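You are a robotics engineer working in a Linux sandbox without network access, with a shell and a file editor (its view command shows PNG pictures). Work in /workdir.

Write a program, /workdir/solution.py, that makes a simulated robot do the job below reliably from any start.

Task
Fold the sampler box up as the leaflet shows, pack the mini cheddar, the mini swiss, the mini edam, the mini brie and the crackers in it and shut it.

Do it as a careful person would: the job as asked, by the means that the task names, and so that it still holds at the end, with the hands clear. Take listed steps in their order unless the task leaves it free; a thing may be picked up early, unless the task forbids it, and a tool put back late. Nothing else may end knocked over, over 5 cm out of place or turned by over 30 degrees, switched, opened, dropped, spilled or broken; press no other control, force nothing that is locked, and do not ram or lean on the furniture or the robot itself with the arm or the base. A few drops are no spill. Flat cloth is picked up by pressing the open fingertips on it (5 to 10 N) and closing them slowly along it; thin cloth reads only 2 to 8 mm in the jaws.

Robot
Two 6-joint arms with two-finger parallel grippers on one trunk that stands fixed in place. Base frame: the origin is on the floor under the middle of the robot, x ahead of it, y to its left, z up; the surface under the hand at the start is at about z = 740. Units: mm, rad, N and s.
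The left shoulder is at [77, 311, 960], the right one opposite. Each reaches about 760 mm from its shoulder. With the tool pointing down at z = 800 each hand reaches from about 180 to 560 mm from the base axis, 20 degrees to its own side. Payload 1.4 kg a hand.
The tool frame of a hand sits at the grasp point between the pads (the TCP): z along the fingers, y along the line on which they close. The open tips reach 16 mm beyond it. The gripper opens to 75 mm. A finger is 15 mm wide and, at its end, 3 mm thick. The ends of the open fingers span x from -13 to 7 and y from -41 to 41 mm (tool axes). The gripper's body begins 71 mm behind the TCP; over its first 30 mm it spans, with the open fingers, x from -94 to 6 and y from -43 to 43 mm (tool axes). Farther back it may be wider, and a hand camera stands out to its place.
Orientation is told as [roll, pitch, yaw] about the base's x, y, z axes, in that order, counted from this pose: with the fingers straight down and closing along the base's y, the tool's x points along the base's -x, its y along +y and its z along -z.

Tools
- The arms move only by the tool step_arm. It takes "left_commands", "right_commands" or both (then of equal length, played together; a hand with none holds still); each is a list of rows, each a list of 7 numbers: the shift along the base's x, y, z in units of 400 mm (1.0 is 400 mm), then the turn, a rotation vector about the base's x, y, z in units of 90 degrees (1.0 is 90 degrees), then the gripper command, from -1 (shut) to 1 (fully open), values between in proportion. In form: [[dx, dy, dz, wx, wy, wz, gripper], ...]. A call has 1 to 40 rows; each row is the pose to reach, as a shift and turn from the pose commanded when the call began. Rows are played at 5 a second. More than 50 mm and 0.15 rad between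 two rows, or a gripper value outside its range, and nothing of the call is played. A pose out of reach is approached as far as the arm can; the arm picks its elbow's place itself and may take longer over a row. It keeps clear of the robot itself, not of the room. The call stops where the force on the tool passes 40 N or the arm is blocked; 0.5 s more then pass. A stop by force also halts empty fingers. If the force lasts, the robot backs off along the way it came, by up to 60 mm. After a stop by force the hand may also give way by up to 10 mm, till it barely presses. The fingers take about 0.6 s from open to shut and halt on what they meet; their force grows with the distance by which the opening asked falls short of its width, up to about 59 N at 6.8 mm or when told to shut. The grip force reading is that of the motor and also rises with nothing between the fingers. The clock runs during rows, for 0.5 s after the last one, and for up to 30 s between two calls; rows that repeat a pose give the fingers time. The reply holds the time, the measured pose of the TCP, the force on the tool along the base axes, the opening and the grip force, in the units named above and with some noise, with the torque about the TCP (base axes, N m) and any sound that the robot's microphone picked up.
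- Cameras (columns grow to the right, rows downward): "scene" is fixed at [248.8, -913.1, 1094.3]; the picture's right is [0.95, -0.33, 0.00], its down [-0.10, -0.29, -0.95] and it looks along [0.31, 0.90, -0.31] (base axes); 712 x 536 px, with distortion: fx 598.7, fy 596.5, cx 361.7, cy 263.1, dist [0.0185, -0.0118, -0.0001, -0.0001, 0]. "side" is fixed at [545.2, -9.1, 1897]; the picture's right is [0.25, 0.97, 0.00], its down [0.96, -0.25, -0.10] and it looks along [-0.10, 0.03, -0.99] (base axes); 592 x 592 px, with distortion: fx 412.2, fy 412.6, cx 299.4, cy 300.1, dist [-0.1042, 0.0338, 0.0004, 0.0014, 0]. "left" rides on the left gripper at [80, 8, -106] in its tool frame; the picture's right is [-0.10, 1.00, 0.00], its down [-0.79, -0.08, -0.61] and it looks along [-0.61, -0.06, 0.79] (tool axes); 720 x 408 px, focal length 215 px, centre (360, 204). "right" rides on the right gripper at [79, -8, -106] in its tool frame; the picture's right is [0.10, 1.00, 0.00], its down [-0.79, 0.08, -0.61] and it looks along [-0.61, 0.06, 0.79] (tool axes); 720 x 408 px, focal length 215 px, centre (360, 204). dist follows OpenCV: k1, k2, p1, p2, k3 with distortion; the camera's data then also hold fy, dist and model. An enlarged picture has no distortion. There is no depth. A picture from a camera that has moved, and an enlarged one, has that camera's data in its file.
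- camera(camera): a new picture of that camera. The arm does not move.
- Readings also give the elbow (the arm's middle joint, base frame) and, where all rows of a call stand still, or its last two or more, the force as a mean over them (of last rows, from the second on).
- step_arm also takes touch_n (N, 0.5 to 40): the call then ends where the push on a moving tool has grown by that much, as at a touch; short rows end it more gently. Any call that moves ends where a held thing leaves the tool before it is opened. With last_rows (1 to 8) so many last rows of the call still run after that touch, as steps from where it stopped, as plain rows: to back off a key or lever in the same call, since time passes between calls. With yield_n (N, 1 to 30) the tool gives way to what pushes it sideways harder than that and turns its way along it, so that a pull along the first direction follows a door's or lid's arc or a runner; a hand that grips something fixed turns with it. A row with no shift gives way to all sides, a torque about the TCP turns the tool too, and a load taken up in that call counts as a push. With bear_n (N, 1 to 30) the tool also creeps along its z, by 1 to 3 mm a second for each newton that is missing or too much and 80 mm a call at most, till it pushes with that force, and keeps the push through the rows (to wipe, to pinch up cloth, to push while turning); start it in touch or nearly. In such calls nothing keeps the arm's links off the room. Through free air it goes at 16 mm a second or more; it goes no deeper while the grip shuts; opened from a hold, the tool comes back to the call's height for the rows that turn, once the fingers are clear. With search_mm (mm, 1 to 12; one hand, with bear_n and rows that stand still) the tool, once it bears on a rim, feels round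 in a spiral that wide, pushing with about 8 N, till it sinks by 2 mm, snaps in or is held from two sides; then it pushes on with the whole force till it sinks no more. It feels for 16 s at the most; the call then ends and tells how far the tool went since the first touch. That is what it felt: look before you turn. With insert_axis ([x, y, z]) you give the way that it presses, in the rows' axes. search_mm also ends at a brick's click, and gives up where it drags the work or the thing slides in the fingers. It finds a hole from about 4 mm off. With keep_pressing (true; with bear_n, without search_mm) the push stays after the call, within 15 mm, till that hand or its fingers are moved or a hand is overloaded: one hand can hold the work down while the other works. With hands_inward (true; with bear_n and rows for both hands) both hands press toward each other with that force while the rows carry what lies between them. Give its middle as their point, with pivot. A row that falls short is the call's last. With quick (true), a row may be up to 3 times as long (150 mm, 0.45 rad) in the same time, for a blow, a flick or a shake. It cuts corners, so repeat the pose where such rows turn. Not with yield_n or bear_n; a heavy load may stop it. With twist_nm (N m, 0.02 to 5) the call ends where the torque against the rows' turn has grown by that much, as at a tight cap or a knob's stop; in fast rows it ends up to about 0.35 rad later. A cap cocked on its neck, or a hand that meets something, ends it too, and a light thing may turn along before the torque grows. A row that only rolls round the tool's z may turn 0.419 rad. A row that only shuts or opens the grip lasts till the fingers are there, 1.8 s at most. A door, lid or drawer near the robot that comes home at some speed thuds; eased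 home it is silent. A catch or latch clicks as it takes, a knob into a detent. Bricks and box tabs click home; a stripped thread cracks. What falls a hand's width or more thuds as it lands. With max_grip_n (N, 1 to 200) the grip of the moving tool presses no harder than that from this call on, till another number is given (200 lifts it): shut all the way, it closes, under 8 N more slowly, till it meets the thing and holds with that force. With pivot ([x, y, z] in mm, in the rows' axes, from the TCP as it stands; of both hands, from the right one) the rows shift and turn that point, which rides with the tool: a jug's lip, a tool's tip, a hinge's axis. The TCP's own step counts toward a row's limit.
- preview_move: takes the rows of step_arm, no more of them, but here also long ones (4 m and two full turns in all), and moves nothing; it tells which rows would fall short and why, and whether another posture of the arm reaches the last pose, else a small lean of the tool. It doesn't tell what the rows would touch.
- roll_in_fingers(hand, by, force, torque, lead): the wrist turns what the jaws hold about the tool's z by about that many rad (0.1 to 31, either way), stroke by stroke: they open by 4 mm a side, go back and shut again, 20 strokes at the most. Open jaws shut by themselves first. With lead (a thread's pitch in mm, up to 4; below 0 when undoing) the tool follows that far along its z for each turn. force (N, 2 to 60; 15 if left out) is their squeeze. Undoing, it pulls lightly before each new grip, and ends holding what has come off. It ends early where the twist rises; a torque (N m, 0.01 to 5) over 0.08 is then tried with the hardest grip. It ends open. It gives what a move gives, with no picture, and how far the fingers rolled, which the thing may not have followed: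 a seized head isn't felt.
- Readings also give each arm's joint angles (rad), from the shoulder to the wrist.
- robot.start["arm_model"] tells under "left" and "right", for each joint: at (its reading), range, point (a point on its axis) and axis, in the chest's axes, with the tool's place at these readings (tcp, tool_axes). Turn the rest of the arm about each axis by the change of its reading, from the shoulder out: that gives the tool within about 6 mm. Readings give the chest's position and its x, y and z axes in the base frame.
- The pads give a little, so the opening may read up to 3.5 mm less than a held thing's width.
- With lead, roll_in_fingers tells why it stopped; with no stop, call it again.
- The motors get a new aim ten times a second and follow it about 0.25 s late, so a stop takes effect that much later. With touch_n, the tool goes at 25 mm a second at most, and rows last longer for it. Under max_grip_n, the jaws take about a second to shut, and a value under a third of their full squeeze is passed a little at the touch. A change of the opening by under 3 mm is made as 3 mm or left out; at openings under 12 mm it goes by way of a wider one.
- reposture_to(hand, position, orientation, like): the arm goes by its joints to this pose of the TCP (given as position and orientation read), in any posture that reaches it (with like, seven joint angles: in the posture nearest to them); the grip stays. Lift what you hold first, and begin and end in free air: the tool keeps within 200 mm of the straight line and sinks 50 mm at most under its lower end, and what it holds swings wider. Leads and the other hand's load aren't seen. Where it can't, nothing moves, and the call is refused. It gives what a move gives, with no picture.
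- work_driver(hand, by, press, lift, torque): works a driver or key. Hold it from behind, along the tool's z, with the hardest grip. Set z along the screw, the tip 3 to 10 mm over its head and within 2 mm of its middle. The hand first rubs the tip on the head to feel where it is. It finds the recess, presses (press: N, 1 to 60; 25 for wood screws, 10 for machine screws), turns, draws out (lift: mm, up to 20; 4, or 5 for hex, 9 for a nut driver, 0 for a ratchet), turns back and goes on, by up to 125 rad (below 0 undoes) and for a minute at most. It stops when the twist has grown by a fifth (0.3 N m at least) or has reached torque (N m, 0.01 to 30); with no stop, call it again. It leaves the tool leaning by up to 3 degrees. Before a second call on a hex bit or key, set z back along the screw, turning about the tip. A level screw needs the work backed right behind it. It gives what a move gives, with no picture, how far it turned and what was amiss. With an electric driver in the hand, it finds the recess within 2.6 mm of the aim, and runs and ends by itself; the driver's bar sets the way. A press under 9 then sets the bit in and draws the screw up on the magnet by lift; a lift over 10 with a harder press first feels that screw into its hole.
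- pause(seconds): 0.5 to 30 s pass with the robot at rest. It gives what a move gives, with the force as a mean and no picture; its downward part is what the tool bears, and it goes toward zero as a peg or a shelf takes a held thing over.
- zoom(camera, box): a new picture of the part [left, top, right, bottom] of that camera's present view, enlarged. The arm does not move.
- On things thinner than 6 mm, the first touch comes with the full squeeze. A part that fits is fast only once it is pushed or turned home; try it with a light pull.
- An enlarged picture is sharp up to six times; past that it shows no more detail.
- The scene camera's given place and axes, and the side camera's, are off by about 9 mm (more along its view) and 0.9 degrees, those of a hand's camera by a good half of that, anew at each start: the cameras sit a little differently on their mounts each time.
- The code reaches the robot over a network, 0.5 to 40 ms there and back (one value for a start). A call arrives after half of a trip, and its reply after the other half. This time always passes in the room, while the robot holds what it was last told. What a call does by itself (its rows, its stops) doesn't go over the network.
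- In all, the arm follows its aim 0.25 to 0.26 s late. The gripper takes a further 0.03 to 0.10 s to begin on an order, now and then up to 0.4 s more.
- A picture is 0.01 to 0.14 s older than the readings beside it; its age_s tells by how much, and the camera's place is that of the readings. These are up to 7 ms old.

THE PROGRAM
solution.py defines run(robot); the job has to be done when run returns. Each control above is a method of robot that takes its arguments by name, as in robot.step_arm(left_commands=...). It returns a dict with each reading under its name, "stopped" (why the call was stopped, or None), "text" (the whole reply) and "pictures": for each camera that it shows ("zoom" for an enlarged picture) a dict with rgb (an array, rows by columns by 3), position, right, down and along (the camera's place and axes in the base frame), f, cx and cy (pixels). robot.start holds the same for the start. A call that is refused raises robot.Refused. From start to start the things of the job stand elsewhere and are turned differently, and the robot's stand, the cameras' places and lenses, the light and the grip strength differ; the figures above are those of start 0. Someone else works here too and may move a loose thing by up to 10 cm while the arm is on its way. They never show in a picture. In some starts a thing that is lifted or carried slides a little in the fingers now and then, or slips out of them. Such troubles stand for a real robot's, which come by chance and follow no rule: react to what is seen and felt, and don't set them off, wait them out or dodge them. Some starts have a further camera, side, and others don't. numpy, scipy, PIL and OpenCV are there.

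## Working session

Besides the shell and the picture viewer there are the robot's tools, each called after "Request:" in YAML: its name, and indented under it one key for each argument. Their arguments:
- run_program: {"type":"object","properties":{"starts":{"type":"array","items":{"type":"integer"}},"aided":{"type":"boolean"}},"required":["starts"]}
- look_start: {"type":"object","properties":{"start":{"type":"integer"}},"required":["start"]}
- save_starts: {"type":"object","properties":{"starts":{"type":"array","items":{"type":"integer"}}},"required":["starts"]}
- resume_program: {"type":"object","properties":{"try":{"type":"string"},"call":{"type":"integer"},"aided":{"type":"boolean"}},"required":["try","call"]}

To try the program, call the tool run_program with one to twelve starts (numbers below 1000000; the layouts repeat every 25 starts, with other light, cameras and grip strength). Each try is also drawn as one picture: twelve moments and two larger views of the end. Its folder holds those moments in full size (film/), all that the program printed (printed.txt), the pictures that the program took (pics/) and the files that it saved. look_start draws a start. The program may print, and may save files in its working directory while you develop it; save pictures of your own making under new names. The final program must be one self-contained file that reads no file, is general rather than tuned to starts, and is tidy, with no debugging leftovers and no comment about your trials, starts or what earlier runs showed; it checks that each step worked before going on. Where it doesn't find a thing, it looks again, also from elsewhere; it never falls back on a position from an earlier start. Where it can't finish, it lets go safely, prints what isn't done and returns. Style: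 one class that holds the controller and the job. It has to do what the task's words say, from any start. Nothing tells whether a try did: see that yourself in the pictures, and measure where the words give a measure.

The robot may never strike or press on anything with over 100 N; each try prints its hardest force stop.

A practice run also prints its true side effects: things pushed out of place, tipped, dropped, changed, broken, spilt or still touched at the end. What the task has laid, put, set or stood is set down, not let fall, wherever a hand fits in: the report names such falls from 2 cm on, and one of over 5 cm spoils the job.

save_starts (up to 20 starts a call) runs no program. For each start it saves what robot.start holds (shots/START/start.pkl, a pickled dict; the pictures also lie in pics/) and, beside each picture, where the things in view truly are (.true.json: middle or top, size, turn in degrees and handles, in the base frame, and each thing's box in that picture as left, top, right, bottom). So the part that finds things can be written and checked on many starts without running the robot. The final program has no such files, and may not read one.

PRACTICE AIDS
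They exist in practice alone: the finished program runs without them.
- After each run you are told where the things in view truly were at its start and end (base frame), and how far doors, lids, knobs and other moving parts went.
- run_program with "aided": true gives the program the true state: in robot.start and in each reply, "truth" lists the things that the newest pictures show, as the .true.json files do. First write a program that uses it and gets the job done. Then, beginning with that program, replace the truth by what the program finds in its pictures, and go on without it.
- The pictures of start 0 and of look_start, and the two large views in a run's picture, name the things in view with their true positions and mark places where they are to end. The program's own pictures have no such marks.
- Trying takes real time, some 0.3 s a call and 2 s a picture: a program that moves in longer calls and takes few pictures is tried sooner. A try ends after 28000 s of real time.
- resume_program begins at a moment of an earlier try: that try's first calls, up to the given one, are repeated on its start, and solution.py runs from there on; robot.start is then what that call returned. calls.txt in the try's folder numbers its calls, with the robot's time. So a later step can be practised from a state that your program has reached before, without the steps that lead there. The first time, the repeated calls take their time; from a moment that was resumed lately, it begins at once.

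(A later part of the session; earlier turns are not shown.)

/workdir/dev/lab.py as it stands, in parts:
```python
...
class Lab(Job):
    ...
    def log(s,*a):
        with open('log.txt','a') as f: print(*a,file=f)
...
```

Request:
run_program:
  starts: [18,38,69,99,163,194]
  aided: true

```text
start 18: the program ran to its end; ended at 212 s after 222 calls; force stops 0; side effects: mini crackers broken; picture: runs/114_start18/film.png
truly, at the start (base frame, mm): sampler box middle [457.0, 105.0, 741.0], turned 176.0 degrees; mini cheddar middle [676.0, 394.0, 751.0], turned 152.0 degrees; sampler box inside top [457.0, 104.0, 743.0], turned 176.0 degrees; mini swiss middle [365.0, -425.0, 751.0], turned 167.0 degrees; mini edam middle [548.0, 463.0, 751.0], turned -150.0 degrees; mini brie middle [418.0, 430.0, 751.0], turned -96.0 degrees; crackers middle [545.0, -354.0, 751.0], turned -103.0 degrees; sampler box lid flap middle [428.0, -263.0, 741.0], turned to 0.0 degrees (shut 90.0, open 0.0); sampler box right lid wing middle [324.0, -140.0, 741.0], turned to 0.0 degrees (shut 90.0, open 0.0); sampler box lid middle [437.0, -145.0, 741.0], turned to 0.0 degrees (shut 90.0, open 0.0); sampler box right front ear middle [344.0, 242.0, 741.0], turned to -0.0 degrees (shut 90.0, open 0.0); sampler box inner wall middle [471.0, 292.0, 741.0], turned to 0.0 degrees (shut 90.0, open 0.0); sampler box wall top middle [469.0, 263.0, 741.0], turned to -0.0 degrees (shut 90.0, open 0.0); sampler box left lid wing middle [550.0, -158.0, 741.0], turned to 0.0 degrees (shut 90.0, open 0.0); sampler box front wall middle [467.0, 233.0, 741.0], turned to -0.0 degrees (shut 90.0, open 0.0)
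truly, at the end (base frame, mm): sampler box middle [457.0, 105.0, 741.0], turned 176.0 degrees; mini cheddar middle [676.0, 394.0, 751.0], turned 152.0 degrees; sampler box inside top [457.0, 104.0, 743.0], turned 176.0 degrees; mini swiss middle [365.0, -425.0, 751.0], turned 167.0 degrees; mini edam middle [548.0, 463.0, 751.0], turned -150.0 degrees; mini brie middle [418.0, 430.0, 751.0], turned -96.0 degrees; crackers middle [549.0, -365.0, 751.0], turned -104.0 degrees; sampler box lid flap middle [428.0, -263.0, 741.0], turned to 0.0 degrees (shut 90.0, open 0.0); sampler box left lid wing middle [550.0, -158.0, 741.0], turned to 0.0 degrees (shut 90.0, open 0.0); sampler box lid middle [437.0, -145.0, 741.0], turned to 0.0 degrees (shut 90.0, open 0.0); sampler box right lid wing middle [324.0, -140.0, 741.0], turned to 0.0 degrees (shut 90.0, open 0.0); sampler box right front ear middle [344.0, 242.0, 741.0], turned to -0.0 degrees (shut 90.0, open 0.0); sampler box left back ear middle [570.0, -31.0, 741.0], turned to 0.0 degrees (shut 90.0, open 0.0); sampler box back wall middle [447.0, -23.0, 741.0], turned to -0.0 degrees (shut 90.0, open 0.0); sampler box inner wall middle [471.0, 292.0, 741.0], turned to 0.0 degrees (shut 90.0, open 0.0); sampler box wall top middle [469.0, 263.0, 741.0], turned to -0.0 degrees (shut 90.0, open 0.0)
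truly, parts that move: sampler box lid flap turns from 90 (shut) to 0 (open) degrees: 0 at the start, 0 to 0 on the way, 0 at the end; sampler box right lid wing turns from 90 (shut) to 0 (open) degrees: 0 at the start, 0 to 0 on the way, 0 at the end; sampler box lid turns from 90 (shut) to 0 (open) degrees: 0 at the start, 0 to 0 on the way, 0 at the end; sampler box right front ear turns from 90 (shut) to 0 (open) degrees: -0 at the start, -0 to -0 on the way, -0 at the end; sampler box inner wall turns from 90 (shut) to 0 (open) degrees: 0 at the start, 0 to 0 on the way, 0 at the end; sampler box wall top turns from 90 (shut) to 0 (open) degrees: -0 at the start, -0 to -0 on the way, -0 at the end; sampler box left lid wing turns from 90 (shut) to 0 (open) degrees: 0 at the start, 0 to 0 on the way, 0 at the end; sampler box front wall turns from 90 (shut) to 0 (open) degrees: -0 at the start, -0 to -0 on the way, -0 at the end

start 38: the program ran to its end; ended at 129 s after 138 calls; force stops 0; side effects: mini crackers broken; picture: runs/114_start38/film.png
truly, at the start (base frame, mm): sampler box middle [457.0, 7.0, 741.0], turned 156.0 degrees; mini cheddar middle [538.0, 316.0, 751.0], turned 102.0 degrees; sampler box inside top [456.0, 5.0, 743.0], turned 156.0 degrees; mini swiss middle [415.0, -426.0, 751.0], turned -148.0 degrees; mini edam middle [430.0, 365.0, 751.0], turned -24.0 degrees; mini brie middle [730.0, 206.0, 751.0], turned -147.0 degrees; crackers middle [516.0, -585.0, 751.0], turned 32.0 degrees; sampler box right lid wing middle [249.0, -179.0, 741.0], turned to 0.0 degrees (shut 90.0, open 0.0); sampler box right back ear middle [292.0, -59.0, 741.0], turned to 0.0 degrees (shut 90.0, open 0.0); sampler box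 lid middle [353.0, -222.0, 741.0], turned to 0.0 degrees (shut 90.0, open 0.0); sampler box back wall middle [404.0, -110.0, 741.0], turned to -0.0 degrees (shut 90.0, open 0.0); sampler box lid flap middle [304.0, -330.0, 741.0], turned to 0.0 degrees (shut 90.0, open 0.0); sampler box right side middle [345.0, 57.0, 741.0], turned to 0.0 degrees (shut 90.0, open 0.0); sampler box left lid wing middle [455.0, -272.0, 741.0], turned to 0.0 degrees (shut 90.0, open 0.0); sampler box left back ear middle [516.0, -160.0, 741.0], turned to 0.0 degrees (shut 90.0, open 0.0); sampler box left side middle [569.0, -44.0, 741.0], turned to 0.0 degrees (shut 90.0, open 0.0)
truly, at the end (base frame, mm): sampler box middle [457.0, 7.0, 741.0], turned 156.0 degrees; mini cheddar middle [538.0, 316.0, 751.0], turned 102.0 degrees; sampler box inside top [456.0, 5.0, 743.0], turned 156.0 degrees; mini swiss middle [415.0, -426.0, 751.0], turned -148.0 degrees; mini edam middle [430.0, 365.0, 751.0], turned -24.0 degrees; mini brie middle [730.0, 206.0, 751.0], turned -147.0 degrees; crackers middle [517.0, -587.0, 751.0], turned 31.0 degrees; sampler box left lid wing middle [455.0, -272.0, 741.0], turned to 0.0 degrees (shut 90.0, open 0.0); sampler box lid flap middle [304.0, -330.0, 741.0], turned to 0.0 degrees (shut 90.0, open 0.0); sampler box right front ear middle [398.0, 174.0, 741.0], turned to -0.0 degrees (shut 90.0, open 0.0); sign rest middle [425.0, -960.0, 749.0], turned -90.0 degrees; tasting sign middle [424.0, -960.0, 781.0], turned -90.0 degrees; sampler box lid middle [353.0, -222.0, 741.0], turned to 0.0 degrees (shut 90.0, open 0.0); toothpick pot middle [340.0, -950.0, 772.0], turned -90.0 degrees; sampler box inner wall middle [535.0, 177.0, 741.0], turned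 to 0.0 degrees (shut 90.0, open 0.0); sampler box right side middle [345.0, 57.0, 741.0], turned to 0.0 degrees (shut 90.0, open 0.0)
truly, parts that move: sampler box right lid wing turns from 90 (shut) to 0 (open) degrees: 0 at the start, 0 to 0 on the way, 0 at the end; sampler box right back ear turns from 90 (shut) to 0 (open) degrees: 0 at the start, 0 to 0 on the way, 0 at the end; sampler box lid turns from 90 (shut) to 0 (open) degrees: 0 at the start, 0 to 0 on the way, 0 at the end; sampler box back wall turns from 90 (shut) to 0 (open) degrees: -0 at the start, -0 to -0 on the way, -0 at the end; sampler box lid flap turns from 90 (shut) to 0 (open) degrees: 0 at the start, 0 to 0 on the way, 0 at the end; sampler box right side turns from 90 (shut) to 0 (open) degrees: 0 at the start, 0 to 0 on the way, 0 at the end; sampler box left lid wing turns from 90 (shut) to 0 (open) degrees: 0 at the start, 0 to 0 on the way, 0 at the end; sampler box left back ear turns from 90 (shut) to 0 (open) degrees: 0 at the start, 0 to 0 on the way, 0 at the end

start 69: the program ran to its end; ended at 561 s after 588 calls; force stops 0; side effects: mini crackers broken; picture: runs/114_start69/film.png
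truly, at the start (base frame, mm): sampler box middle [506.0, 1.0, 741.0], turned 157.0 degrees; mini cheddar middle [639.0, 392.0, 751.0], turned 159.0 degrees; sampler box inside top [506.0, 0.0, 743.0], turned 157.0 degrees; mini swiss middle [330.0, -472.0, 751.0], turned -166.0 degrees; mini edam middle [446.0, 339.0, 751.0], turned -97.0 degrees; mini brie middle [657.0, 257.0, 751.0], turned -32.0 degrees; crackers middle [480.0, -558.0, 751.0], turned -160.0 degrees; sampler box lid flap middle [362.0, -339.0, 741.0], turned to 0.0 degrees (shut 90.0, open 0.0); sampler box lid middle [408.0, -230.0, 741.0], turned to 0.0 degrees (shut 90.0, open 0.0); sampler box right lid wing middle [303.0, -189.0, 741.0], turned to 0.0 degrees (shut 90.0, open 0.0); sampler box left lid wing middle [511.0, -278.0, 741.0], turned to 0.0 degrees (shut 90.0, open 0.0); sampler box right front ear middle [443.0, 167.0, 741.0], turned to -0.0 degrees (shut 90.0, open 0.0)
truly, at the end (base frame, mm): sampler box middle [506.0, 1.0, 741.0], turned 157.0 degrees; mini cheddar middle [639.0, 392.0, 751.0], turned 159.0 degrees; sampler box inside top [506.0, 0.0, 743.0], turned 157.0 degrees; mini swiss middle [330.0, -472.0, 751.0], turned -166.0 degrees; mini edam middle [446.0, 339.0, 751.0], turned -97.0 degrees; mini brie middle [657.0, 257.0, 751.0], turned -32.0 degrees; crackers middle [453.0, -563.0, 751.0], turned -165.0 degrees; sampler box lid flap middle [362.0, -339.0, 741.0], turned to 0.0 degrees (shut 90.0, open 0.0); sampler box left lid wing middle [511.0, -278.0, 741.0], turned to 0.0 degrees (shut 90.0, open 0.0); sampler box lid middle [408.0, -230.0, 741.0], turned to 0.0 degrees (shut 90.0, open 0.0); sampler box right front ear middle [443.0, 167.0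, 741.0], turned to -0.0 degrees (shut 90.0, open 0.0); sampler box left back ear middle [570.0, -164.0, 741.0], turned to 0.0 degrees (shut 90.0, open 0.0); sign rest middle [425.0, -960.0, 749.0], turned -90.0 degrees; tasting sign middle [424.0, -960.0, 781.0], turned -90.0 degrees; sampler box right lid wing middle [303.0, -189.0, 741.0], turned to 0.0 degrees (shut 90.0, open 0.0); toothpick pot middle [340.0, -950.0, 772.0], turned -90.0 degrees
truly, parts that move: sampler box lid flap turns from 90 (shut) to 0 (open) degrees: 0 at the start, 0 to 0 on the way, 0 at the end; sampler box lid turns from 90 (shut) to 0 (open) degrees: 0 at the start, 0 to 0 on the way, 0 at the end; sampler box right lid wing turns from 90 (shut) to 0 (open) degrees: 0 at the start, 0 to 0 on the way, 0 at the end; sampler box left lid wing turns from 90 (shut) to 0 (open) degrees: 0 at the start, 0 to 0 on the way, 0 at the end; sampler box right front ear turns from 90 (shut) to 0 (open) degrees: -0 at the start, -0 to -0 on the way, -0 at the end; sampler box back wall turns from 90 (shut) to 0 (open) degrees: -0 at the start, -0 to -0 on the way, -0 at the end; sampler box right back ear turns from 90 (shut) to 0 (open) degrees: 0 at the start, 0 to 0 on the way, 0 at the end; sampler box right side turns from 90 (shut) to 0 (open) degrees: 0 at the start, 0 to 0 on the way, 0 at the end

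start 99: the program ran to its end; ended at 686 s after 731 calls; force stops 0; side effects: mini crackers broken; picture: runs/114_start99/film.png
truly, at the start (base frame, mm): sampler box middle [364.0, -15.0, 741.0], turned -162.0 degrees; mini cheddar middle [598.0, 275.0, 751.0], turned 114.0 degrees; sampler box inside top [365.0, -16.0, 743.0], turned -162.0 degrees; mini swiss middle [339.0, -575.0, 751.0], turned -67.0 degrees; mini edam middle [360.0, 285.0, 751.0], turned 144.0 degrees; mini brie middle [564.0, 154.0, 751.0], turned 97.0 degrees; crackers middle [543.0, -467.0, 751.0], turned -159.0 degrees; sampler box right back ear middle [286.0, -174.0, 741.0], turned to 0.0 degrees (shut 90.0, open 0.0); sampler box right lid wing middle [335.0, -292.0, 741.0], turned to 0.0 degrees (shut 90.0, open 0.0); sampler box back wall middle [404.0, -137.0, 741.0], turned to -0.0 degrees (shut 90.0, open 0.0); sampler box lid middle [442.0, -254.0, 741.0], turned to 0.0 degrees (shut 90.0, open 0.0); sampler box right side middle [247.0, -52.0, 741.0], turned to 0.0 degrees (shut 90.0, open 0.0); sampler box left back ear middle [521.0, -98.0, 741.0], turned to 0.0 degrees (shut 90.0, open 0.0); sampler box left lid wing middle [550.0, -222.0, 741.0], turned to 0.0 degrees (shut 90.0, open 0.0); sampler box lid flap middle [478.0, -366.0, 741.0], turned to 0.0 degrees (shut 90.0, open 0.0); sampler box left side middle [481.0, 23.0, 741.0], turned to 0.0 degrees (shut 90.0, open 0.0)
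truly, at the end (base frame, mm): sampler box middle [364.0, -15.0, 741.0], turned -162.0 degrees; mini cheddar middle [598.0, 275.0, 751.0], turned 114.0 degrees; sampler box inside top [365.0, -16.0, 743.0], turned -162.0 degrees; mini swiss middle [339.0, -575.0, 751.0], turned -67.0 degrees; mini edam middle [360.0, 285.0, 751.0], turned 144.0 degrees; mini brie middle [564.0, 154.0, 751.0], turned 97.0 degrees; crackers middle [543.0, -468.0, 751.0], turned -160.0 degrees; sampler box lid flap middle [478.0, -366.0, 741.0], turned to 0.0 degrees (shut 90.0, open 0.0); sampler box lid middle [442.0, -254.0, 741.0], turned to 0.0 degrees (shut 90.0, open 0.0); sampler box left lid wing middle [550.0, -222.0, 741.0], turned to 0.0 degrees (shut 90.0, open 0.0); sampler box right lid wing middle [335.0, -292.0, 741.0], turned to 0.0 degrees (shut 90.0, open 0.0); sampler box leaflet middle [730.0, -168.0, 873.0], turned -86.0 degrees; sampler box back wall middle [404.0, -137.0, 741.0], turned to -0.0 degrees (shut 90.0, open 0.0); sampler box left back ear middle [521.0, -98.0, 741.0], turned to 0.0 degrees (shut 90.0, open 0.0); sampler box inner wall middle [307.0, 164.0, 741.0], turned to 0.0 degrees (shut 90.0, open 0.0); sampler box right back ear middle [286.0, -174.0, 741.0], turned to 0.0 degrees (shut 90.0, open 0.0)
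truly, parts that move: sampler box right back ear turns from 90 (shut) to 0 (open) degrees: 0 at the start, 0 to 0 on the way, 0 at the end; sampler box right lid wing turns from 90 (shut) to 0 (open) degrees: 0 at the start, 0 to 0 on the way, 0 at the end; sampler box back wall turns from 90 (shut) to 0 (open) degrees: -0 at the start, -0 to -0 on the way, -0 at the end; sampler box lid turns from 90 (shut) to 0 (open) degrees: 0 at the start, 0 to 0 on the way, 0 at the end; sampler box right side turns from 90 (shut) to 0 (open) degrees: 0 at the start, 0 to 0 on the way, 0 at the end; sampler box left back ear turns from 90 (shut) to 0 (open) degrees: 0 at the start, 0 to 0 on the way, 0 at the end; sampler box left lid wing turns from 90 (shut) to 0 (open) degrees: 0 at the start, 0 to 0 on the way, 0 at the end; sampler box lid flap turns from 90 (shut) to 0 (open) degrees: 0 at the start, 0 to 0 on the way, 0 at the end

start 163: the program ran to its end; ended at 252 s after 266 calls; force stops 0; side effects: mini crackers broken; picture: runs/114_start163/film.png
truly, at the start (base frame, mm): sampler box middle [457.0, 6.0, 741.0], turned 156.0 degrees; mini cheddar middle [539.0, 316.0, 751.0], turned 102.0 degrees; sampler box inside top [456.0, 5.0, 743.0], turned 156.0 degrees; mini swiss middle [415.0, -426.0, 751.0], turned -148.0 degrees; mini edam middle [431.0, 365.0, 751.0], turned -24.0 degrees; mini brie middle [730.0, 206.0, 751.0], turned -147.0 degrees; crackers middle [515.0, -585.0, 751.0], turned 32.0 degrees; sampler box right side middle [345.0, 57.0, 741.0], turned to 0.0 degrees (shut 90.0, open 0.0); sampler box right front ear middle [398.0, 173.0, 741.0], turned to -0.0 degrees (shut 90.0, open 0.0); sampler box right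 back ear middle [292.0, -59.0, 741.0], turned to 0.0 degrees (shut 90.0, open 0.0); sampler box front wall middle [510.0, 123.0, 741.0], turned to -0.0 degrees (shut 90.0, open 0.0); sampler box lid flap middle [304.0, -330.0, 741.0], turned to 0.0 degrees (shut 90.0, open 0.0); sampler box wall top middle [523.0, 150.0, 741.0], turned to -0.0 degrees (shut 90.0, open 0.0); sampler box inner wall middle [535.0, 177.0, 741.0], turned to 0.0 degrees (shut 90.0, open 0.0); sampler box back wall middle [404.0, -110.0, 741.0], turned to -0.0 degrees (shut 90.0, open 0.0); sampler box left side middle [569.0, -45.0, 741.0], turned to 0.0 degrees (shut 90.0, open 0.0)
truly, at the end (base frame, mm): sampler box middle [457.0, 6.0, 741.0], turned 156.0 degrees; mini cheddar middle [539.0, 316.0, 751.0], turned 102.0 degrees; sampler box inside top [456.0, 5.0, 743.0], turned 156.0 degrees; mini swiss middle [415.0, -426.0, 751.0], turned -148.0 degrees; mini edam middle [431.0, 365.0, 751.0], turned -24.0 degrees; mini brie middle [730.0, 206.0, 751.0], turned -147.0 degrees; crackers middle [520.0, -581.0, 751.0], turned 27.0 degrees; sampler box left lid wing middle [454.0, -272.0, 741.0], turned to 0.0 degrees (shut 90.0, open 0.0); sampler box lid flap middle [304.0, -330.0, 741.0], turned to 0.0 degrees (shut 90.0, open 0.0); sampler box right front ear middle [398.0, 173.0, 741.0], turned to -0.0 degrees (shut 90.0, open 0.0); sign rest middle [425.0, -960.0, 749.0], turned -90.0 degrees; tasting sign middle [424.0, -960.0, 781.0], turned -90.0 degrees; sampler box lid middle [353.0, -222.0, 741.0], turned to 0.0 degrees (shut 90.0, open 0.0); toothpick pot middle [340.0, -950.0, 772.0], turned -90.0 degrees; sampler box inner wall middle [535.0, 177.0, 741.0], turned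 to 0.0 degrees (shut 90.0, open 0.0); sampler box left back ear middle [516.0, -161.0, 741.0], turned to 0.0 degrees (shut 90.0, open 0.0)
truly, parts that move: sampler box right side turns from 90 (shut) to 0 (open) degrees: 0 at the start, 0 to 0 on the way, 0 at the end; sampler box right front ear turns from 90 (shut) to 0 (open) degrees: -0 at the start, -0 to -0 on the way, -0 at the end; sampler box right back ear turns from 90 (shut) to 0 (open) degrees: 0 at the start, 0 to 0 on the way, 0 at the end; sampler box front wall turns from 90 (shut) to 0 (open) degrees: -0 at the start, -0 to -0 on the way, -0 at the end; sampler box lid flap turns from 90 (shut) to 0 (open) degrees: 0 at the start, 0 to 0 on the way, 0 at the end; sampler box wall top turns from 90 (shut) to 0 (open) degrees: -0 at the start, -0 to -0 on the way, -0 at the end; sampler box inner wall turns from 90 (shut) to 0 (open) degrees: 0 at the start, 0 to 0 on the way, 0 at the end; sampler box back wall turns from 90 (shut) to 0 (open) degrees: -0 at the start, -0 to -0 on the way, -0 at the end

start 194: the program ran to its end; ended at 227 s after 240 calls; force stops 0; side effects: mini crackers broken; picture: runs/114_start194/film.png
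truly, at the start (base frame, mm): sampler box middle [506.0, 1.0, 741.0], turned 157.0 degrees; mini cheddar middle [639.0, 392.0, 751.0], turned 159.0 degrees; sampler box inside top [506.0, 0.0, 743.0], turned 157.0 degrees; mini swiss middle [330.0, -472.0, 751.0], turned -166.0 degrees; mini edam middle [446.0, 339.0, 751.0], turned -97.0 degrees; mini brie middle [657.0, 257.0, 751.0], turned -32.0 degrees; crackers middle [480.0, -558.0, 751.0], turned -160.0 degrees; sampler box lid flap middle [362.0, -339.0, 741.0], turned to 0.0 degrees (shut 90.0, open 0.0); sampler box lid middle [408.0, -230.0, 741.0], turned to 0.0 degrees (shut 90.0, open 0.0); sampler box right lid wing middle [303.0, -189.0, 741.0], turned to 0.0 degrees (shut 90.0, open 0.0); sampler box left lid wing middle [511.0, -278.0, 741.0], turned to 0.0 degrees (shut 90.0, open 0.0); sampler box right front ear middle [443.0, 167.0, 741.0], turned to -0.0 degrees (shut 90.0, open 0.0)
truly, at the end (base frame, mm): sampler box middle [506.0, 1.0, 741.0], turned 157.0 degrees; mini cheddar middle [639.0, 392.0, 751.0], turned 159.0 degrees; sampler box inside top [506.0, 0.0, 743.0], turned 157.0 degrees; mini swiss middle [330.0, -472.0, 751.0], turned -166.0 degrees; mini edam middle [446.0, 339.0, 751.0], turned -97.0 degrees; mini brie middle [657.0, 257.0, 751.0], turned -32.0 degrees; crackers middle [481.0, -558.0, 751.0], turned -165.0 degrees; sampler box lid flap middle [362.0, -339.0, 741.0], turned to 0.0 degrees (shut 90.0, open 0.0); sampler box left lid wing middle [511.0, -278.0, 741.0], turned to 0.0 degrees (shut 90.0, open 0.0); sampler box lid middle [408.0, -230.0, 741.0], turned to 0.0 degrees (shut 90.0, open 0.0); sampler box right front ear middle [443.0, 167.0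, 741.0], turned to -0.0 degrees (shut 90.0, open 0.0); sign rest middle [425.0, -960.0, 749.0], turned -90.0 degrees; tasting sign middle [424.0, -960.0, 781.0], turned -90.0 degrees; sampler box left back ear middle [570.0, -164.0, 741.0], turned to 0.0 degrees (shut 90.0, open 0.0); sampler box right lid wing middle [303.0, -189.0, 741.0], turned to 0.0 degrees (shut 90.0, open 0.0); toothpick pot middle [340.0, -950.0, 772.0], turned -90.0 degrees
truly, parts that move: sampler box lid flap turns from 90 (shut) to 0 (open) degrees: 0 at the start, 0 to 0 on the way, 0 at the end; sampler box lid turns from 90 (shut) to 0 (open) degrees: 0 at the start, 0 to 0 on the way, 0 at the end; sampler box right lid wing turns from 90 (shut) to 0 (open) degrees: 0 at the start, 0 to 0 on the way, 0 at the end; sampler box left lid wing turns from 90 (shut) to 0 (open) degrees: 0 at the start, 0 to 0 on the way, 0 at the end; sampler box right front ear turns from 90 (shut) to 0 (open) degrees: -0 at the start, -0 to -0 on the way, -0 at the end; sampler box back wall turns from 90 (shut) to 0 (open) degrees: -0 at the start, -0 to -0 on the way, -0 at the end; sampler box right back ear turns from 90 (shut) to 0 (open) degrees: 0 at the start, 0 to 0 on the way, 0 at the end; sampler box wall top turns from 90 (shut) to 0 (open) degrees: -0 at the start, -0 to -0 on the way, -0 at the end
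```

```bash
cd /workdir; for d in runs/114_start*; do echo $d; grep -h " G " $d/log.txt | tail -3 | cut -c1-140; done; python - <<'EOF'
import glob,re,collections,numpy as np
D=collections.defaultdict(list)
for f in glob.glob('/workdir/runs/114_start*/log.txt'):
    for l in open(f):
        if ' G ' in l:
            t=l.split(' G ')[1].split(); k=int(t[0]); 
            m=re.findall(r'([\d.]+)s ([\d.]+)/([\d.]+)( CRACK)?( stop)?',l.split(' G ')[1])
            D[k].append(m)
for k in sorted(D):
    v=D[k]; n=len(v)
    print(k,n,'crack',sum(any(x[3] for x in m) for m in v),'stop',sum(any(x[4] for x in m) for m in v))
    print('  start',np.percentile([float(m[0][1]) for m in v],[0,10,50,90,100]).round(1),'land',np.percentile([float(m[2][1]) for m in v],[0,10,50,90,100]).round(1),'F',np.percentile([float(m[2][2]) for m in v],[0,10,50,90,100]).round(1))
EOF
```

```text
runs/114_start163
runs/114_start18
runs/114_start194
runs/114_start38
runs/114_start69
runs/114_start99
```

```bash
cd /workdir; ls runs/114_start18; tail -5 runs/114_start18/log.txt; tail -5 runs/114_start18/printed.txt; cat dev/lab.py
```

```text
calls.txt
film
film.png
log.txt
moves.pkl
obs.pkl
pics
printed.txt
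solution.py
G 1 1.3s 44.8/0.0 1.2s 40.4/9.3 0.9s 40.4/9.2
G 2 1.3s 44.4/0.1 1.2s 41.2/4.7 0.9s 41.2/4.1
G 3 1.4s 47.2/0.1 1.1s 41.4/6.2 0.9s 41.4/6.5
G 4 1.4s 47.4/0.1 1.7s 41.2/0.1 CRACK stop 0.9s 41.2/0.1
end t=212 calls=222 cpu=7 mb=262
import os,sys
os.environ.setdefault('OMP_NUM_THREADS','1'); os.environ.setdefault('OPENBLAS_NUM_THREADS','1')
sys.path.insert(0,os.environ.get('SRC','/workdir/src'))
from job import *
import pickle,time,glob,traceback
cv2.setNumThreads(1)
np.set_printoptions(precision=1,suppress=True,linewidth=220)
TRUE={'front wall':'front','wall top':'top','inner wall':'inner','back wall':'back','lid':'lid','lid flap':'flap',
 'right side':'side+','left side':'side-','right front ear':'front ear+','left front ear':'front ear-','right back ear':'back ear+','left back ear':'back ear-','right lid wing':'wing+','left lid wing':'wing-'}
SH={n:n.replace('front ear','fe').replace('back ear','be').replace('side','s').replace('wing','w') for n in CREASES}
def fa(a): return ' '.join(f'{SH[n]}={v:.0f}' for n,v in a.items() if abs(v)>2.5)
def fp(p): return f'({p[0]:.0f},{p[1]:.0f},{np.degrees(p[2])%360:.0f})'
def fs(o): return f"{o.hand[0]}{o.margin:.1f} "+','.join(f"{k[:3]}={np.round(v).astype(int)}".replace(' ','_') for k,v in o.pick.items())
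def brief(t): return re.sub(r'stopped in |the |hand is |force on the tool passed its limit at | hand|arm was |[;(] ?(the readings|the comm|hand on).*','',t)[:60]
def slim(items): return {n:(i.place,int(i.height>23),i.score) for n,i in items.items()}
def fat(items): return {n:changed(SHAPES[n][v[1]],place=v[0],score=v[2]) if isinstance(v,tuple) else changed(SHAPES[n][0],place=v,score=1.) for n,v in items.items()}
class Lab(Job):
    aided=True; stop_after=None; rich=True
    def __init__(s,robot,state=None):
        s.clicked=s.latched=False; s.packed={}; s.seen=None; s.told={}; s.truth={}; s.calls=0; s.shots=[]; s.notes=[]; s.cpu=0
        if state:
            s.__dict__.update(pickle.load(open(state,'rb'))); s.robot=robot
            s.items={n:p if hasattr(p,'place') else changed(SHAPES[n][0],place=p,score=1.) for n,p in s.items.items()}
            if not hasattr(s,'close_views'): s.close_views=[]
            if 'left_position' in robot.start: s.reply=robot.start
        else: super().__init__(robot)
    def log(s,*a):
        with open('log.txt','a') as f: print(*a,file=f)
    def call(s,name,**a):
        try: r=super().call(name,**a)
        finally: s.calls+=1
        for t in r.get('truth') or []: s.truth[t['name'].replace('sampler box ','')]=t
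        for l in r['text'].split('\n'):
            if 'heard' in l: s.notes.append(f'[{s.calls} {l[:40]}]')
        if r.get('stopped'): s.notes.append(f"[{s.calls} STOP {brief(r['stopped'])}]")
        if name=='preview_move' and 'short' in r['text']: s.notes.append(f"[{s.calls} {r['text'][:170]}]")
        if name=='step_arm':
            with open('moves.pkl','ab') as f: pickle.dump(dict(n=s.calls,t=r['time_s'],place=s.place,**{h:dict(cmd=s.command[h].copy(),q=s.read_joints(h),F=np.array(r[h+'_contact_force']),T=np.array(r[h+'_torque']),pose=s.pose(h),grip=r[h+'_finger_force'],gap=s.gap(h),push=s.pushes[h].copy(),trim=s.trim[h].copy()) for h in HANDS}),f)
        return r
    def look(s,name,points=None,margin=12):
        pic,pose=super().look(name,points,margin)
        s.shots.append(dict(n=s.calls,cam=name,zoom=points is not None,pose=pose,gains=s.gains.get(name,1.),meta={k:v for k,v in pic.items() if k!='rgb'})); return pic,pose
    def save(s):
        pickle.dump({k:v for k,v in s.__dict__.items() if k not in('robot','close_views','stop_after','rich','aided','around','watch','names','cams','chunk','span')},open(f'state{s.calls}.pkl','wb'))
    def mine(s,t):
        R,d,a=s.bias; return np.r_[R@np.array(t['centre'][:2])+d,rad(t['yaw'])+a]
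    def true_state(s):
        T=s.truth; box=s.mine(T['sampler box']) if 'sampler box' in T else None
        return box,{TRUE[n]:t['now'] for n,t in T.items() if n in TRUE and 'now' in t},{n.split()[-1]:s.mine(t) for n,t in T.items() if n.split()[-1] in ITEMS and 'goal' not in n}
    def record(s,kind,**more):
        with open('obs.pkl','ab') as f: pickle.dump(dict(kind=kind,shots=s.shots,place=s.place,angles=dict(s.angles),items=slim(s.items),packed=dict(s.packed),truth=s.true_state() if s.truth else None,raw=s.truth,
            balls=[arm_balls(s.arms[h],s.joints(h)) for h in HANDS],hands=[hand_balls(*s.pose(h),s.gap(h)) for h in HANDS],table=s.table,furniture=s.furniture,**more),f)
    def survey(s):
        super().survey(); s.log('survey t=%.0f'%s.reply['time_s'],fp(s.place),'errors',len(s.errors),s.errors.max().round(1),'table',s.table[0,0])
        if s.truth:
            T=s.truth['sampler box']; a=wrapped(s.place[2]-rad(T['yaw'])); R=turn(UP*a)[:2,:2]; s.bias=(R,s.place[:2]-R@np.array(T['centre'][:2]),a)
    def find_box(s):
        s.shots=[]; s.truth={}; guess=(s.place,dict(s.angles)); super().find_box()
        s.record('observe',guess=guess); moved=s.place-guess[0]; moved[2]=np.degrees(wrapped(moved[2]))
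        news={n:v for n,v in s.angles.items() if abs(v-s.told.get(n,0))>4}; s.told.update(news); wrong=[]
        if s.truth:
            box,a,_=s.true_state(); mine={**s.angles,'inner':s.angles['inner']+s.angles['top']}
            if 'inner' in a: a['inner']=a['inner']+a['top'] if 'top' in a else mine['inner']
            wrong=[f'TRUE {SH[n]}={v:.0f}' for n,v in a.items() if n!='top' and abs(v-mine[n])>6]
            if box is not None and norm(box[:2]-s.place[:2])>3: wrong.append('TRUE '+fp(box))
        s.log('   ->',*([fp(s.place),'off',moved] if np.abs(moved).max()>2.5 else []),*[f'{SH[n]}={v:.0f}' for n,v in news.items()],*wrong,*s.notes); s.notes=[]
    def find_goods(s):
        s.shots=[]; s.truth={}; old=dict(s.items); super().find_goods(); out=[]
        s.record('goods',old=slim(old))
        if len(s.shots)>4: out.append(f'{len(s.shots)} views')
        out+=[f'{n} lost' for n in ITEMS if n not in s.items]+[f'{n} off {norm((p.place-old[n].place)[:2]):.0f}' for n,p in s.items.items() if n in old and norm((p.place-old[n].place)[:2])>7]+[f'{n} on edge' for n,p in s.items.items() if p.height>23]
        if s.truth:
            for n,p in s.true_state()[2].items():
                k=len(ITEMS[n].turns); e=(s.items[n].place if n in s.items else p)-p; e[2]=np.degrees(wrapped(k*e[2])/k)
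                if norm(e[:2])>6 or abs(e[2])>9: out.append(f'WRONG {n} {e}')
            out+=[f"{n} tilt {t['tilt']}" for n,t in s.truth.items() if t.get('tilt',0)>2.5 and n not in TRUE]
        if out: s.log('     goods:',*out)
    def confirm(s,h,tip,item=None):
        s.shots=[]; s.truth={}; p0,R0=s.pose(h); q=s.joints(h)
        try: super().confirm(h,tip,item)
        finally:
            p,R=s.pose(h); d=p+R@R0.T@(tip-p0)-tip; s.record('confirm',item=item,h=h,tip=tip,q=q,stand=s.stands[h],d=d,spin=turn_of(R@R0.T))
            if norm(d)>3.5: s.notes.append(f'[fix {h[0]} {d.round()}]'.replace('.',''))
    def follow(s,strokes,*a,**k):
        super().follow(strokes,*a,**k); h=next(iter(strokes))
        if sys._getframe(1).f_code.co_name=='grasp': s.notes.append(f"{s.opening[h]:.1f}/{s.gap(h):.1f}/{s.reply[h+'_finger_force']:.1f}")
        if sys._getframe(1).f_code.co_name=='lift' and len(strokes[h])>5: s.notes.append(f'nip:{s.gap(h):.0f}')
    def approach(s,stroke):
        try: super().approach(stroke)
        finally:
            m=norm(s.miss(stroke.hand,stroke.keys[1]))
            if m>3: s.notes.append(f'[settle {m:.0f}]')
    def way_to(s,h,goal,gap):
        w=super().way_to(h,goal,gap)
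        if s.tightest<-6: s.notes.append(f'[{s.calls} tight {h[0]} {s.tightest:.0f}]')
        return w
    def attempt(s,label,plan,action,*a,**k):
        s.log(f'@{s.mark} t={s.reply["time_s"]:.0f} {label} {plan.score:.1f}',' | '.join(fs(o) for o in plan.strokes))
        super().attempt(label,plan,action,*a,**k)
    def retreat(s):
        s.log('   SETBACK',s.calls,brief(str(sys.exc_info()[1])),'/'.join(f.name for f in traceback.extract_tb(sys.exc_info()[2]) if f.name not in('loop','work','advance','attempt')),*s.notes); s.notes=[]
        p,R=s.pose(s.working); pts=p+110*np.vstack([np.eye(3),-np.eye(3)])*[1,1,.6]
        if not isinstance(sys.exc_info()[1],Moved) and p[2]<TABLE+200: cv2.imwrite(f'sb{s.calls}.jpg',np.vstack([np.hstack([cv2.resize(s.look(n,None if n in HANDS else pts)[0]['rgb'],(600,400)) for n in row]) for row in (s.fixed,HANDS)]).clip(0,255).astype(np.uint8)[...,::-1])
        super().retreat()
    def work(s):
        s.mark=s.calls; s.save()
        if s.stop_after and s.stop_after(s): return False
        return super().work()
    def go(s):
        try:
            if s.place is None: s.survey()
            s.loop()
        except Exception as e: s.log('END',traceback.format_exc()[-700:] if not isinstance(e,(Stuck,Setback)) else repr(e))
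        s.log('end t=%.0f calls=%d cpu=%.0f mb=%.0f'%(s.reply['time_s'],s.calls,time.process_time(),__import__('resource').getrusage(0).ru_maxrss/1e3))
def resume(robot,cls=Lab):
    st=robot.start; S=os.getcwd().split('_')[-1]
    if 'arm_model' in st and st.get('time_s',1)<.01: return cls(robot)
    for f in sorted(glob.glob(f'/workdir/runs/*_{S}/state*.pkl'),key=os.path.getmtime)[::-1]:
        d=pickle.load(open(f,'rb')); r=d['reply']
        if 'mounts' in d and 'fixed' in d and isinstance(d['fixed'],list) and -.1<st['time_s']-r['time_s']<1.5 and ('left_position' not in st or np.abs(np.r_[r['left_position'],r['right_position']]-np.r_[st['left_position'],st['right_position']]).max()<1.5):
            return cls(robot,f)
    raise SystemExit('no state')
def offline(path,cls=Lab):
    class R: pass
    r=R(); r.start={}; return cls(r,path)
def records(path):
    out=[]
    with open(path,'rb') as f:
        while True:
            try: out.append(pickle.load(f))
            except EOFError: return out
class Watch(Lab):
    """Pictures and truth after each follow() of the named methods."""
    watch=(); chunk=2; cams=('scene',); around=None; names=None
    def peek(s,tag,k=None,h=None):
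        s.truth={}
        c=s.around(s) if s.around else s.spot('base',0,0); pts=c+s.span*np.vstack([np.eye(3),-np.eye(3)])*[1,1,.5]
        for name in s.cams: pic,_=s.look(name,pts); cv2.imwrite(f'w{s.calls:04d}_{name}.png',pic['rgb'][...,::-1])
        s.look('side',pts)
        box,a,_=s.true_state(); A=frame_at(s.place)[0]; m=s.miss(h,k)@A if k else ''
        d='' if box is None else np.r_[((box-s.place)*LEVEL)@A[:,:2],np.degrees(wrapped(box[2]-s.place[2]))]
        s.log('    ',s.calls,tag,fa({n:v for n,v in a.items() if s.names is None or n in s.names}),'box',d,'miss',m,'F',np.array(s.reply[h+'_contact_force'])@A,'gap %.1f/%.0f'%(s.gap(h),s.reply[h+'_finger_force']),*s.notes); s.notes=[]
    span=130
    def follow(s,strokes,hold=0,*a,**o):
        names=[f.name for f in traceback.extract_stack()]
        if names[-2] not in s.watch: return super().follow(strokes,hold,*a,**o)
        n=max(map(len,strokes.values()))
        for i in range(0,n,s.chunk):
            part={h:k[i:i+s.chunk] or k[-1:] for h,k in strokes.items()}; h=next(iter(part))
            try: super().follow(part,hold*(i+s.chunk>=n),*a,**o)
            finally: s.peek('want '+fa({n:float(np.squeeze(v)) for n,v in part[h][-1].angles.items()})+' |',part[h][-1],h)
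```

```bash
cd /workdir; for d in runs/114_start*; do grep -h "CRACK" $d/log.txt | cut -c1-140; done; python - <<'EOF'
import glob,re,collections,numpy as np
D=collections.defaultdict(list)
for f in glob.glob('/workdir/runs/114_start*/log.txt'):
    for l in open(f):
        if l.startswith('G '):
            t=l.split(); k=int(t[1]); 
            m=re.findall(r'([\d.]+)s ([\d.]+)/([\d.]+)( CRACK)?( stop)?',l)
            D[k].append(m)
for k in sorted(D):
    v=D[k]; n=len(v)
    print(k,n,'crack',sum(any(x[3] for x in m) for m in v),'stop',sum(any(x[4] for x in m) for m in v))
    print('  start',np.percentile([float(m[0][1]) for m in v],[0,10,50,90,100]).round(1),'land',np.percentile([float(m[2][1]) for m in v],[0,10,50,90,100]).round(1),'F',np.percentile([float(m[2][2]) for m in v],[0,10,50,90,100]).round(1))
EOF
grep -h "^G 0" runs/114_start*/log.txt | cut -c5- | sort -k4 | awk '{print $2,$4,$6,$7,$8}' | column -c 200
```

```text
G 5 1.3s 44.3/0.5 1.5s 40.3/0.1 CRACK stop 0.9s 40.3/0.1
G 4 1.4s 47.4/0.1 1.7s 41.2/0.1 CRACK stop 0.9s 41.2/0.1
G 1 1.3s 45.1/0.1 1.6s 41.1/0.0 CRACK 0.9s 41.1/0.0
G 2 1.3s 45.2/0.2 1.5s 40.5/0.3 CRACK 1.0s 40.5/0.2
G 5 1.3s 44.2/0.1 1.6s 40.0/0.0 CRACK stop 0.9s 40.0/0.0
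0 48 crack 0 stop 5
  start [44.2 44.3 44.8 45.1 45.4] land [40.2 40.4 41.2 41.8 42.3] F [0.  0.1 1.9 4.3 8.7]
1 48 crack 1 stop 2
  start [44.  44.2 44.8 45.2 45.4] land [40.  40.4 41.2 41.6 42. ] F [ 0.   0.   2.5  5.1 10. ]
2 47 crack 1 stop 4
  start [44.2 44.2 44.7 45.1 45.2] land [40.  40.4 41.1 41.5 42.1] F [0.  0.  1.6 6.3 9.8]
3 46 crack 0 stop 2
  start [47.  47.2 47.6 48.  48.2] land [40.  40.3 40.8 41.8 42.2] F [ 0.   0.   2.2  7.  10.9]
4 46 crack 1 stop 2
  start [47.2 47.3 47.6 48.  48.2] land [40.2 40.4 41.  41.7 42.2] F [0.  0.  0.9 8.8 9.6]
5 45 crack 2 stop 5
  start [43.6 43.8 44.2 44.5 44.8] land [39.6 39.8 40.4 41.2 41.8] F [ 0.   0.   3.   8.2 10.8]bash: column: command not found
```

```bash
cd /workdir; grep -n "give" src/*.py; grep -n "def shape" -A32 src/geometry.py | head -70; cat src/rig.py
```

```text
src/geometry.py:147:def prism(outline, grip, skews, turns, give):
src/geometry.py:148:    """The shape of an item that lies flat. The jaws close across it at x = grip, turned by one of the skews, to its width less give."""
src/geometry.py:151:                           width=np.ptp(corners[:, 1]), give=give)
src/geometry.py:154:def cuboid(length, width, give=4.0):
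src/geometry.py:155:    return prism(symmetric([(length / 2, -width / 2), (length / 2, width / 2)]), 0.0, (0,), (0, 180), give)
src/geometry.py:168:    return changed(cuboid(*size[:2], flat.give), corners=corners - low - size * LEVEL / 2, height=size[2], grip=flat.grip / 3, turns=flat.turns)
src/geometry.py:341:    """How far the joint commands must lead for the tool to give a force (N) and a torque about the TCP (N mm)."""
src/geometry.py:460:    """A step of the job: home is where the box best lies for it, and plan gives the strokes for action."""
src/job.py:189:        for opening in item.width - item.give - 0.3 * np.arange(4):
src/rig.py:101:        """Joint commands that lead the true joints along path against friction and give the pushes."""
src/rig.py:150:                # A stop cancels the lead of both hands. Card that slips from the fingers, or holds them up, is no reason to give up.
src/strokes.py:183:        """The pads clamp the inner wall together with the narrow top, so that the top's own crease has to give."""
src/vision.py:84:    """Factors for red, green and blue that give the flat blank its usual colour."""
from vision import *


class Rig:
    def __init__(self, robot):
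        self.robot, self.reply = robot, robot.start
        chest, models = np.array(robot.start["chest position"]), robot.start["arm_model"]
        self.nominal, self.arms = ({h: arm_from(models[h], chest) for h in HANDS} for _ in range(2))
        self.command = {h: self.read_joints(h) for h in HANDS}
        self.opening = {h: self.gap(h) for h in HANDS}
        self.pushes, self.trim, self.leads = ({h: np.zeros(6) for h in HANDS} for _ in range(3))
        self.bands, self.adrift = dict.fromkeys(HANDS, BAND), set()
        self.stands = {h: self.arms[h].stand for h in HANDS}
        self.cameras, self.mounts, self.gains = robot.start["pictures"], {}, {}
        for name, picture in self.cameras.items():
            R, t = camera_of(picture)
            p, tool = self.read_pose(name) if name in HANDS else (np.zeros(3), np.eye(3))
            self.mounts[name] = (tool.T @ R, tool.T @ (t - p))
        self.fixed = [name for name in self.cameras if name not in HANDS]
        self.place, self.angles = None, dict.fromkeys(CREASES, 0.0)
        self.table, self.furniture, self.items, self.packed, self.close_views = None, [], {}, {}, []
        self.carrying, self.working, self.latched, self.clicked = None, HANDS[0], False, False
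        self.tried, self.shunned, self.chance = {}, [], np.random.default_rng(0)

    # ---- readings

    def read_pose(self, h):
        return np.array(self.reply[h + "_position"]), Rotation.from_euler("xyz", self.reply[h + "_orientation"]).as_matrix() @ DOWN

    def read_joints(self, h):
        """The read joint angles, refined by the read tool pose."""
        (p, R), q = self.read_pose(h), np.array(self.reply[h + "_joint angles"])[JOINTS]
        here, axes_here, points, axes = forward(self.nominal[h], q)
        J = np.vstack([np.cross(axes, here - points).T, 130 * axes.T])
        return q + np.linalg.solve(J.T @ J + 150 ** 2 * np.eye(6), J.T @ np.r_[p - here, 130 * turn_of(R @ axes_here.T)])

    def joints(self, h):
        """The true joint angles: the read ones with their offsets, flex and play."""
        q = self.read_joints(h)
        lag = self.command[h] - q
        load = GAIN * (lag - np.clip(lag, -1.5 * BAND, 1.5 * BAND))
        return q + self.arms[h].offset + FLEX_PER_NM * (gravity_torque(self.arms[h], q) - load) - PLAY * np.tanh(2 * lag / BAND)

    def pose(self, h):
        return forward(self.arms[h], self.joints(h))[:2]

    def gap(self, h):
        return self.reply[h + "_finger_gap"]

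    def squeeze(self, h):
        return self.reply[h + "_finger_force"]

    def miss(self, h, k):
        p, R = self.pose(h)
        return p + R @ k.offset - k.tip

    def camera_pose(self, name):
        (p, tool), (R, t) = self.pose(name) if name in HANDS else (np.zeros(3), np.eye(3)), self.mounts[name]
        return tool @ R, p + tool @ t

    def look(self, name, points=None, margin=12):
        """A picture and its camera's pose; with points, an enlarged one that frames them."""
        pose = self.camera_pose(name)
        if points is None:
            picture = self.call("camera", camera=name)["pictures"][name]
        else:
            size = np.array(self.cameras[name]["rgb"].shape[1::-1], float)
            uv = project(self.cameras[name], pose, np.asarray(points))
            low, high = np.clip(uv.min(0) - margin, 0, size), np.clip(uv.max(0) + margin, 0, size)
            half = size * np.clip(((high - low) / size).max(), 1 / 6, 1) / 2
            centre = np.clip((low + high) / 2, half, size - half)
            picture = self.call("zoom", camera=name, box=[int(v) for v in np.r_[centre - half, centre + half]])["pictures"]["zoom"]
        return {**picture, "rgb": (picture["rgb"] * self.gains.get(name, 1.0)).astype(np.float32)}, pose

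    # ---- control

    def call(self, name, **arguments):
        try:
            reply = getattr(self.robot, name)(**arguments)
        except self.robot.Refused as refusal:
            raise Setback(str(refusal)) from refusal
        if "left_position" in reply:
            self.reply = reply
        self.clicked |= bool(re.search("heard.*click", reply["text"]))
        return reply

    def has_lost_load(self):
        if self.carrying and self.squeeze(self.working) < 1:
            self.call("pause", seconds=0.7)
        return bool(self.carrying) and self.squeeze(self.working) < 1

    def anchor(self, h, q):
        """After a stop the robot's commanded pose is known only roughly; this sets it afresh, to a posture."""
        p, R = forward(self.nominal[h], q)[:2]
        self.call("reposture_to", hand=h, position=p.tolist(), orientation=Rotation.from_matrix(R @ DOWN).as_euler("xyz").tolist(),
                  like=np.insert(q, 2, 0).tolist())
        self.command[h] = q
        self.adrift.discard(h)

    def commands_for(self, h, path, pushes=None):
        """Joint commands that lead the true joints along path against friction and give the pushes."""
        arm, here = self.arms[h], self.joints(h)
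        weight = gravity_torque(arm, path)
        leads = []
        for q in path:
            moving = np.abs(q - here) > rad(0.08)
            self.leads[h] = np.where(moving, np.sign(q - here), 0.7 * self.leads[h])
            here = np.where(moving, q, here)
            leads.append(self.leads[h])
        commands = (path - arm.offset - FLEX_PER_NM * weight + self.trim[h]
                    + np.array(leads) * (self.bands[h] + BAND_PER_NM * np.abs(weight) + PLAY)
                    + (0 if pushes is None else push_offsets(arm, path, pushes)))
        commands[:-1] += HURRY * np.diff(path, axis=0)
        return np.clip(commands, arm.range[:, 0] + 0.01, arm.range[:, 1] - 0.01)

    def learn(self, h, before, most=7.0, unloaded=False):
        """Take from the last move what the joints need beyond their friction, up to a force of most (N)."""
        arm, q = self.arms[h], self.read_joints(h)
        band = self.bands[h] + BAND_PER_NM * np.abs(gravity_torque(arm, q))
        stretch = 1 + GAIN * FLEX_PER_NM
        drive = self.command[h] - q - (push_offsets(arm, q, self.pushes[h]) + self.trim[h]) / stretch
        way = np.sign(self.leads[h]) * ((q - before) * self.leads[h] > rad(0.15))
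        surplus = np.where(way != 0, drive - way * band, drive - np.clip(drive, -band, band))
        if unloaded:
            self.bands[h] = np.clip(self.bands[h] + 0.15 * way * surplus, 0.5 * BAND, 2 * BAND)
        p, _, points, axes = forward(arm, q)
        limit = most * norm(np.cross(axes, p - points)) / 1000 / GAIN + rad(0.5)
        self.trim[h] = np.clip(self.trim[h] + 0.75 * stretch * surplus, -limit, limit)

    def play(self, plans, hold=0, **options):
        """Play {hand: (joint commands, openings)} in step, with hold more rows at the end."""
        count = max(len(q) for q, _ in plans.values())
        todo = {h: np.c_[q, np.broadcast_to(gaps, len(q))][np.minimum(np.arange(count + hold), len(q) - 1)]
                for h, (q, gaps) in plans.items()}
        for _ in range(30):
            todo, arguments = self.split_rows(todo), {}
            for h, rows in todo.items():
                (p0, R0), (p, R) = (forward(self.nominal[h], q)[:2] for q in (self.command[h], rows[:40, :6]))
                arguments[h + "_commands"] = np.c_[(p - p0) / 400, running_turns(R @ R0.T) / (np.pi / 2),
                                                   np.clip(rows[:40, 6] / 37.5 - 1, -1, 1)].tolist()
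            if "short" in self.call("preview_move", **arguments)["text"]:
                raise Setback("the arm has no room for its move")
            stopped, played = self.call("step_arm", **arguments, **options)["stopped"], len(p)
            if stopped:
                played = min(int(re.search(r"row (\d+)|$", stopped).group(1) or played), played) - 1
            for h, rows in todo.items():
                self.command[h], self.opening[h] = rows[max(played - 1, 0), :6], rows[max(played - 1, 0), 6]
                todo[h] = rows[played:]
            if stopped:
                # A stop cancels the lead of both hands. Card that slips from the fingers, or holds them up, is no reason to give up.
                wanted, self.command, self.adrift = self.command, {h: self.read_joints(h) for h in HANDS}, set(HANDS)
                blocked = "blocked" in stopped and played == len(p) - 1 and any(self.pushes[h].any() for h in todo)
                if not (blocked or "left the tool" in stopped) or self.has_lost_load():
                    self.pushes, self.trim = ({h: np.zeros(6) for h in HANDS} for _ in range(2))
                    raise Setback(stopped)
                for h in set(HANDS) - set(todo):
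                    if self.pushes[h].any():
                        self.play({h: (wanted[h][None], self.opening[h])}, 1)
                for h in todo if blocked else ():
                    todo[h], self.pushes[h] = todo[h][1:], np.zeros(6)
            if not any(map(len, todo.values())):
                return
        raise Setback("the arm keeps stopping")

    def split_rows(self, todo):
        table = {h: np.vstack([np.r_[self.command[h], self.opening[h]], rows]) for h, rows in todo.items()}
        parts = 1
        for h, rows in table.items():
            p, R = forward(self.arms[h], rows[:, :6])[:2]
            turns = norm(turn_of(R[1:] @ R[:-1].transpose(0, 2, 1)))
            parts = np.maximum(parts, np.ceil(np.maximum(norm(np.diff(p, axis=0)) / 45, turns / 0.14)))
        times = np.concatenate([i + np.arange(1, n + 1) / n for i, n in enumerate(parts)])
        return {h: np.array([np.interp(times, np.arange(len(rows)), c) for c in rows.T]).T for h, rows in table.items()}

    def joint_line(self, h, start, goal):
        p, R = forward(self.arms[h], np.linspace(start, goal, 9))[:2]
        span = max(norm(np.diff(p, axis=0)).max() / 32, norm(turn_of(R[1:] @ R[:-1].transpose(0, 2, 1))).max() / 0.125)
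        return np.linspace(start, goal, int(8 * span) + 2)[1:]

    def path_for(self, h, keys):
        """Joint angles, pushes and openings that lead from the present pose through the keys."""
        (p, R), gap, push = self.pose(h), self.opening[h], self.pushes[h]
        rows = []
        for k in keys:
            start, spin = p + R @ k.offset, turn_of(k.R @ R.T)
            count = int(max(1, norm(k.tip - start) / k.step, norm(spin) / 0.1, norm((k.push - push)[:3]) / 7) + 0.7)
            for u in np.arange(1, count + 1) / count:
                axes = turn(spin * u) @ R
                rows.append((start + (k.tip - start) * u - axes @ k.offset, axes, gap + (k.opening - gap) * u, push + (k.push - push) * u))
            p, R, gap, push = k.tip - k.R @ k.offset, k.R, k.opening, k.push
        p, R, gaps, pushes = map(np.array, zip(*rows))
        return inverse(self.arms[h], p, R)[0], pushes, gaps

    def follow(self, strokes, hold=0, every=0, unloaded=False, most=7.0, patience=0, **options):
        """Lead hands through their keys; with every, correct the lead after each so many rows and wait for a late hand."""
        paths = {h: self.path_for(h, keys) for h, keys in strokes.items()}
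        count = max(len(path[0]) for path in paths.values())
        for rows in np.array_split(np.arange(count), -(-count // every) if every else 1):
            for _ in range(1 + patience):
                plans, aims, before = {}, {}, {h: self.read_joints(h) for h in paths}
                for h, path in paths.items():
                    q, pushes, gaps = (part[np.minimum(rows, len(part) - 1)] for part in path)
                    plans[h], self.pushes[h] = (self.commands_for(h, q, pushes), gaps), pushes[-1]
                    aims[h] = forward(self.arms[h], q[-1])[0]
                self.play(plans, hold * (rows[-1] == count - 1), **options)
                for h in paths if every else ():
                    self.learn(h, before[h], most, unloaded)
                misses = np.array([self.pose(h)[0] - aims[h] for h in paths])
                # A hand that is held up would strike the table when it comes free.
                if norm(misses).max() < 4.5 or misses[:, 2].max() > 12:
                    break
                rows = rows[-1:]
            if patience and (norm(misses).max() > 20 or misses[:, 2].max() > 12):
                raise Setback("the hand is held off its way")

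    def settle(self, h, k, tolerance=1.0, tries=4, unloaded=True, most=7.0):
        """Take out what friction has left of the way to a key; a hand that has shot past it is sent only part of the way back."""
        miss = np.zeros(3)
        for _ in range(tries):
            before, miss = miss, self.miss(h, k)
            if norm(miss) < tolerance:
                break
            overshot = miss @ before < 0 and norm(miss) > 3
            self.follow({h: [raised(k, 0, 0.6 * overshot * miss, k.step)]}, 1, 8, unloaded, most)
```

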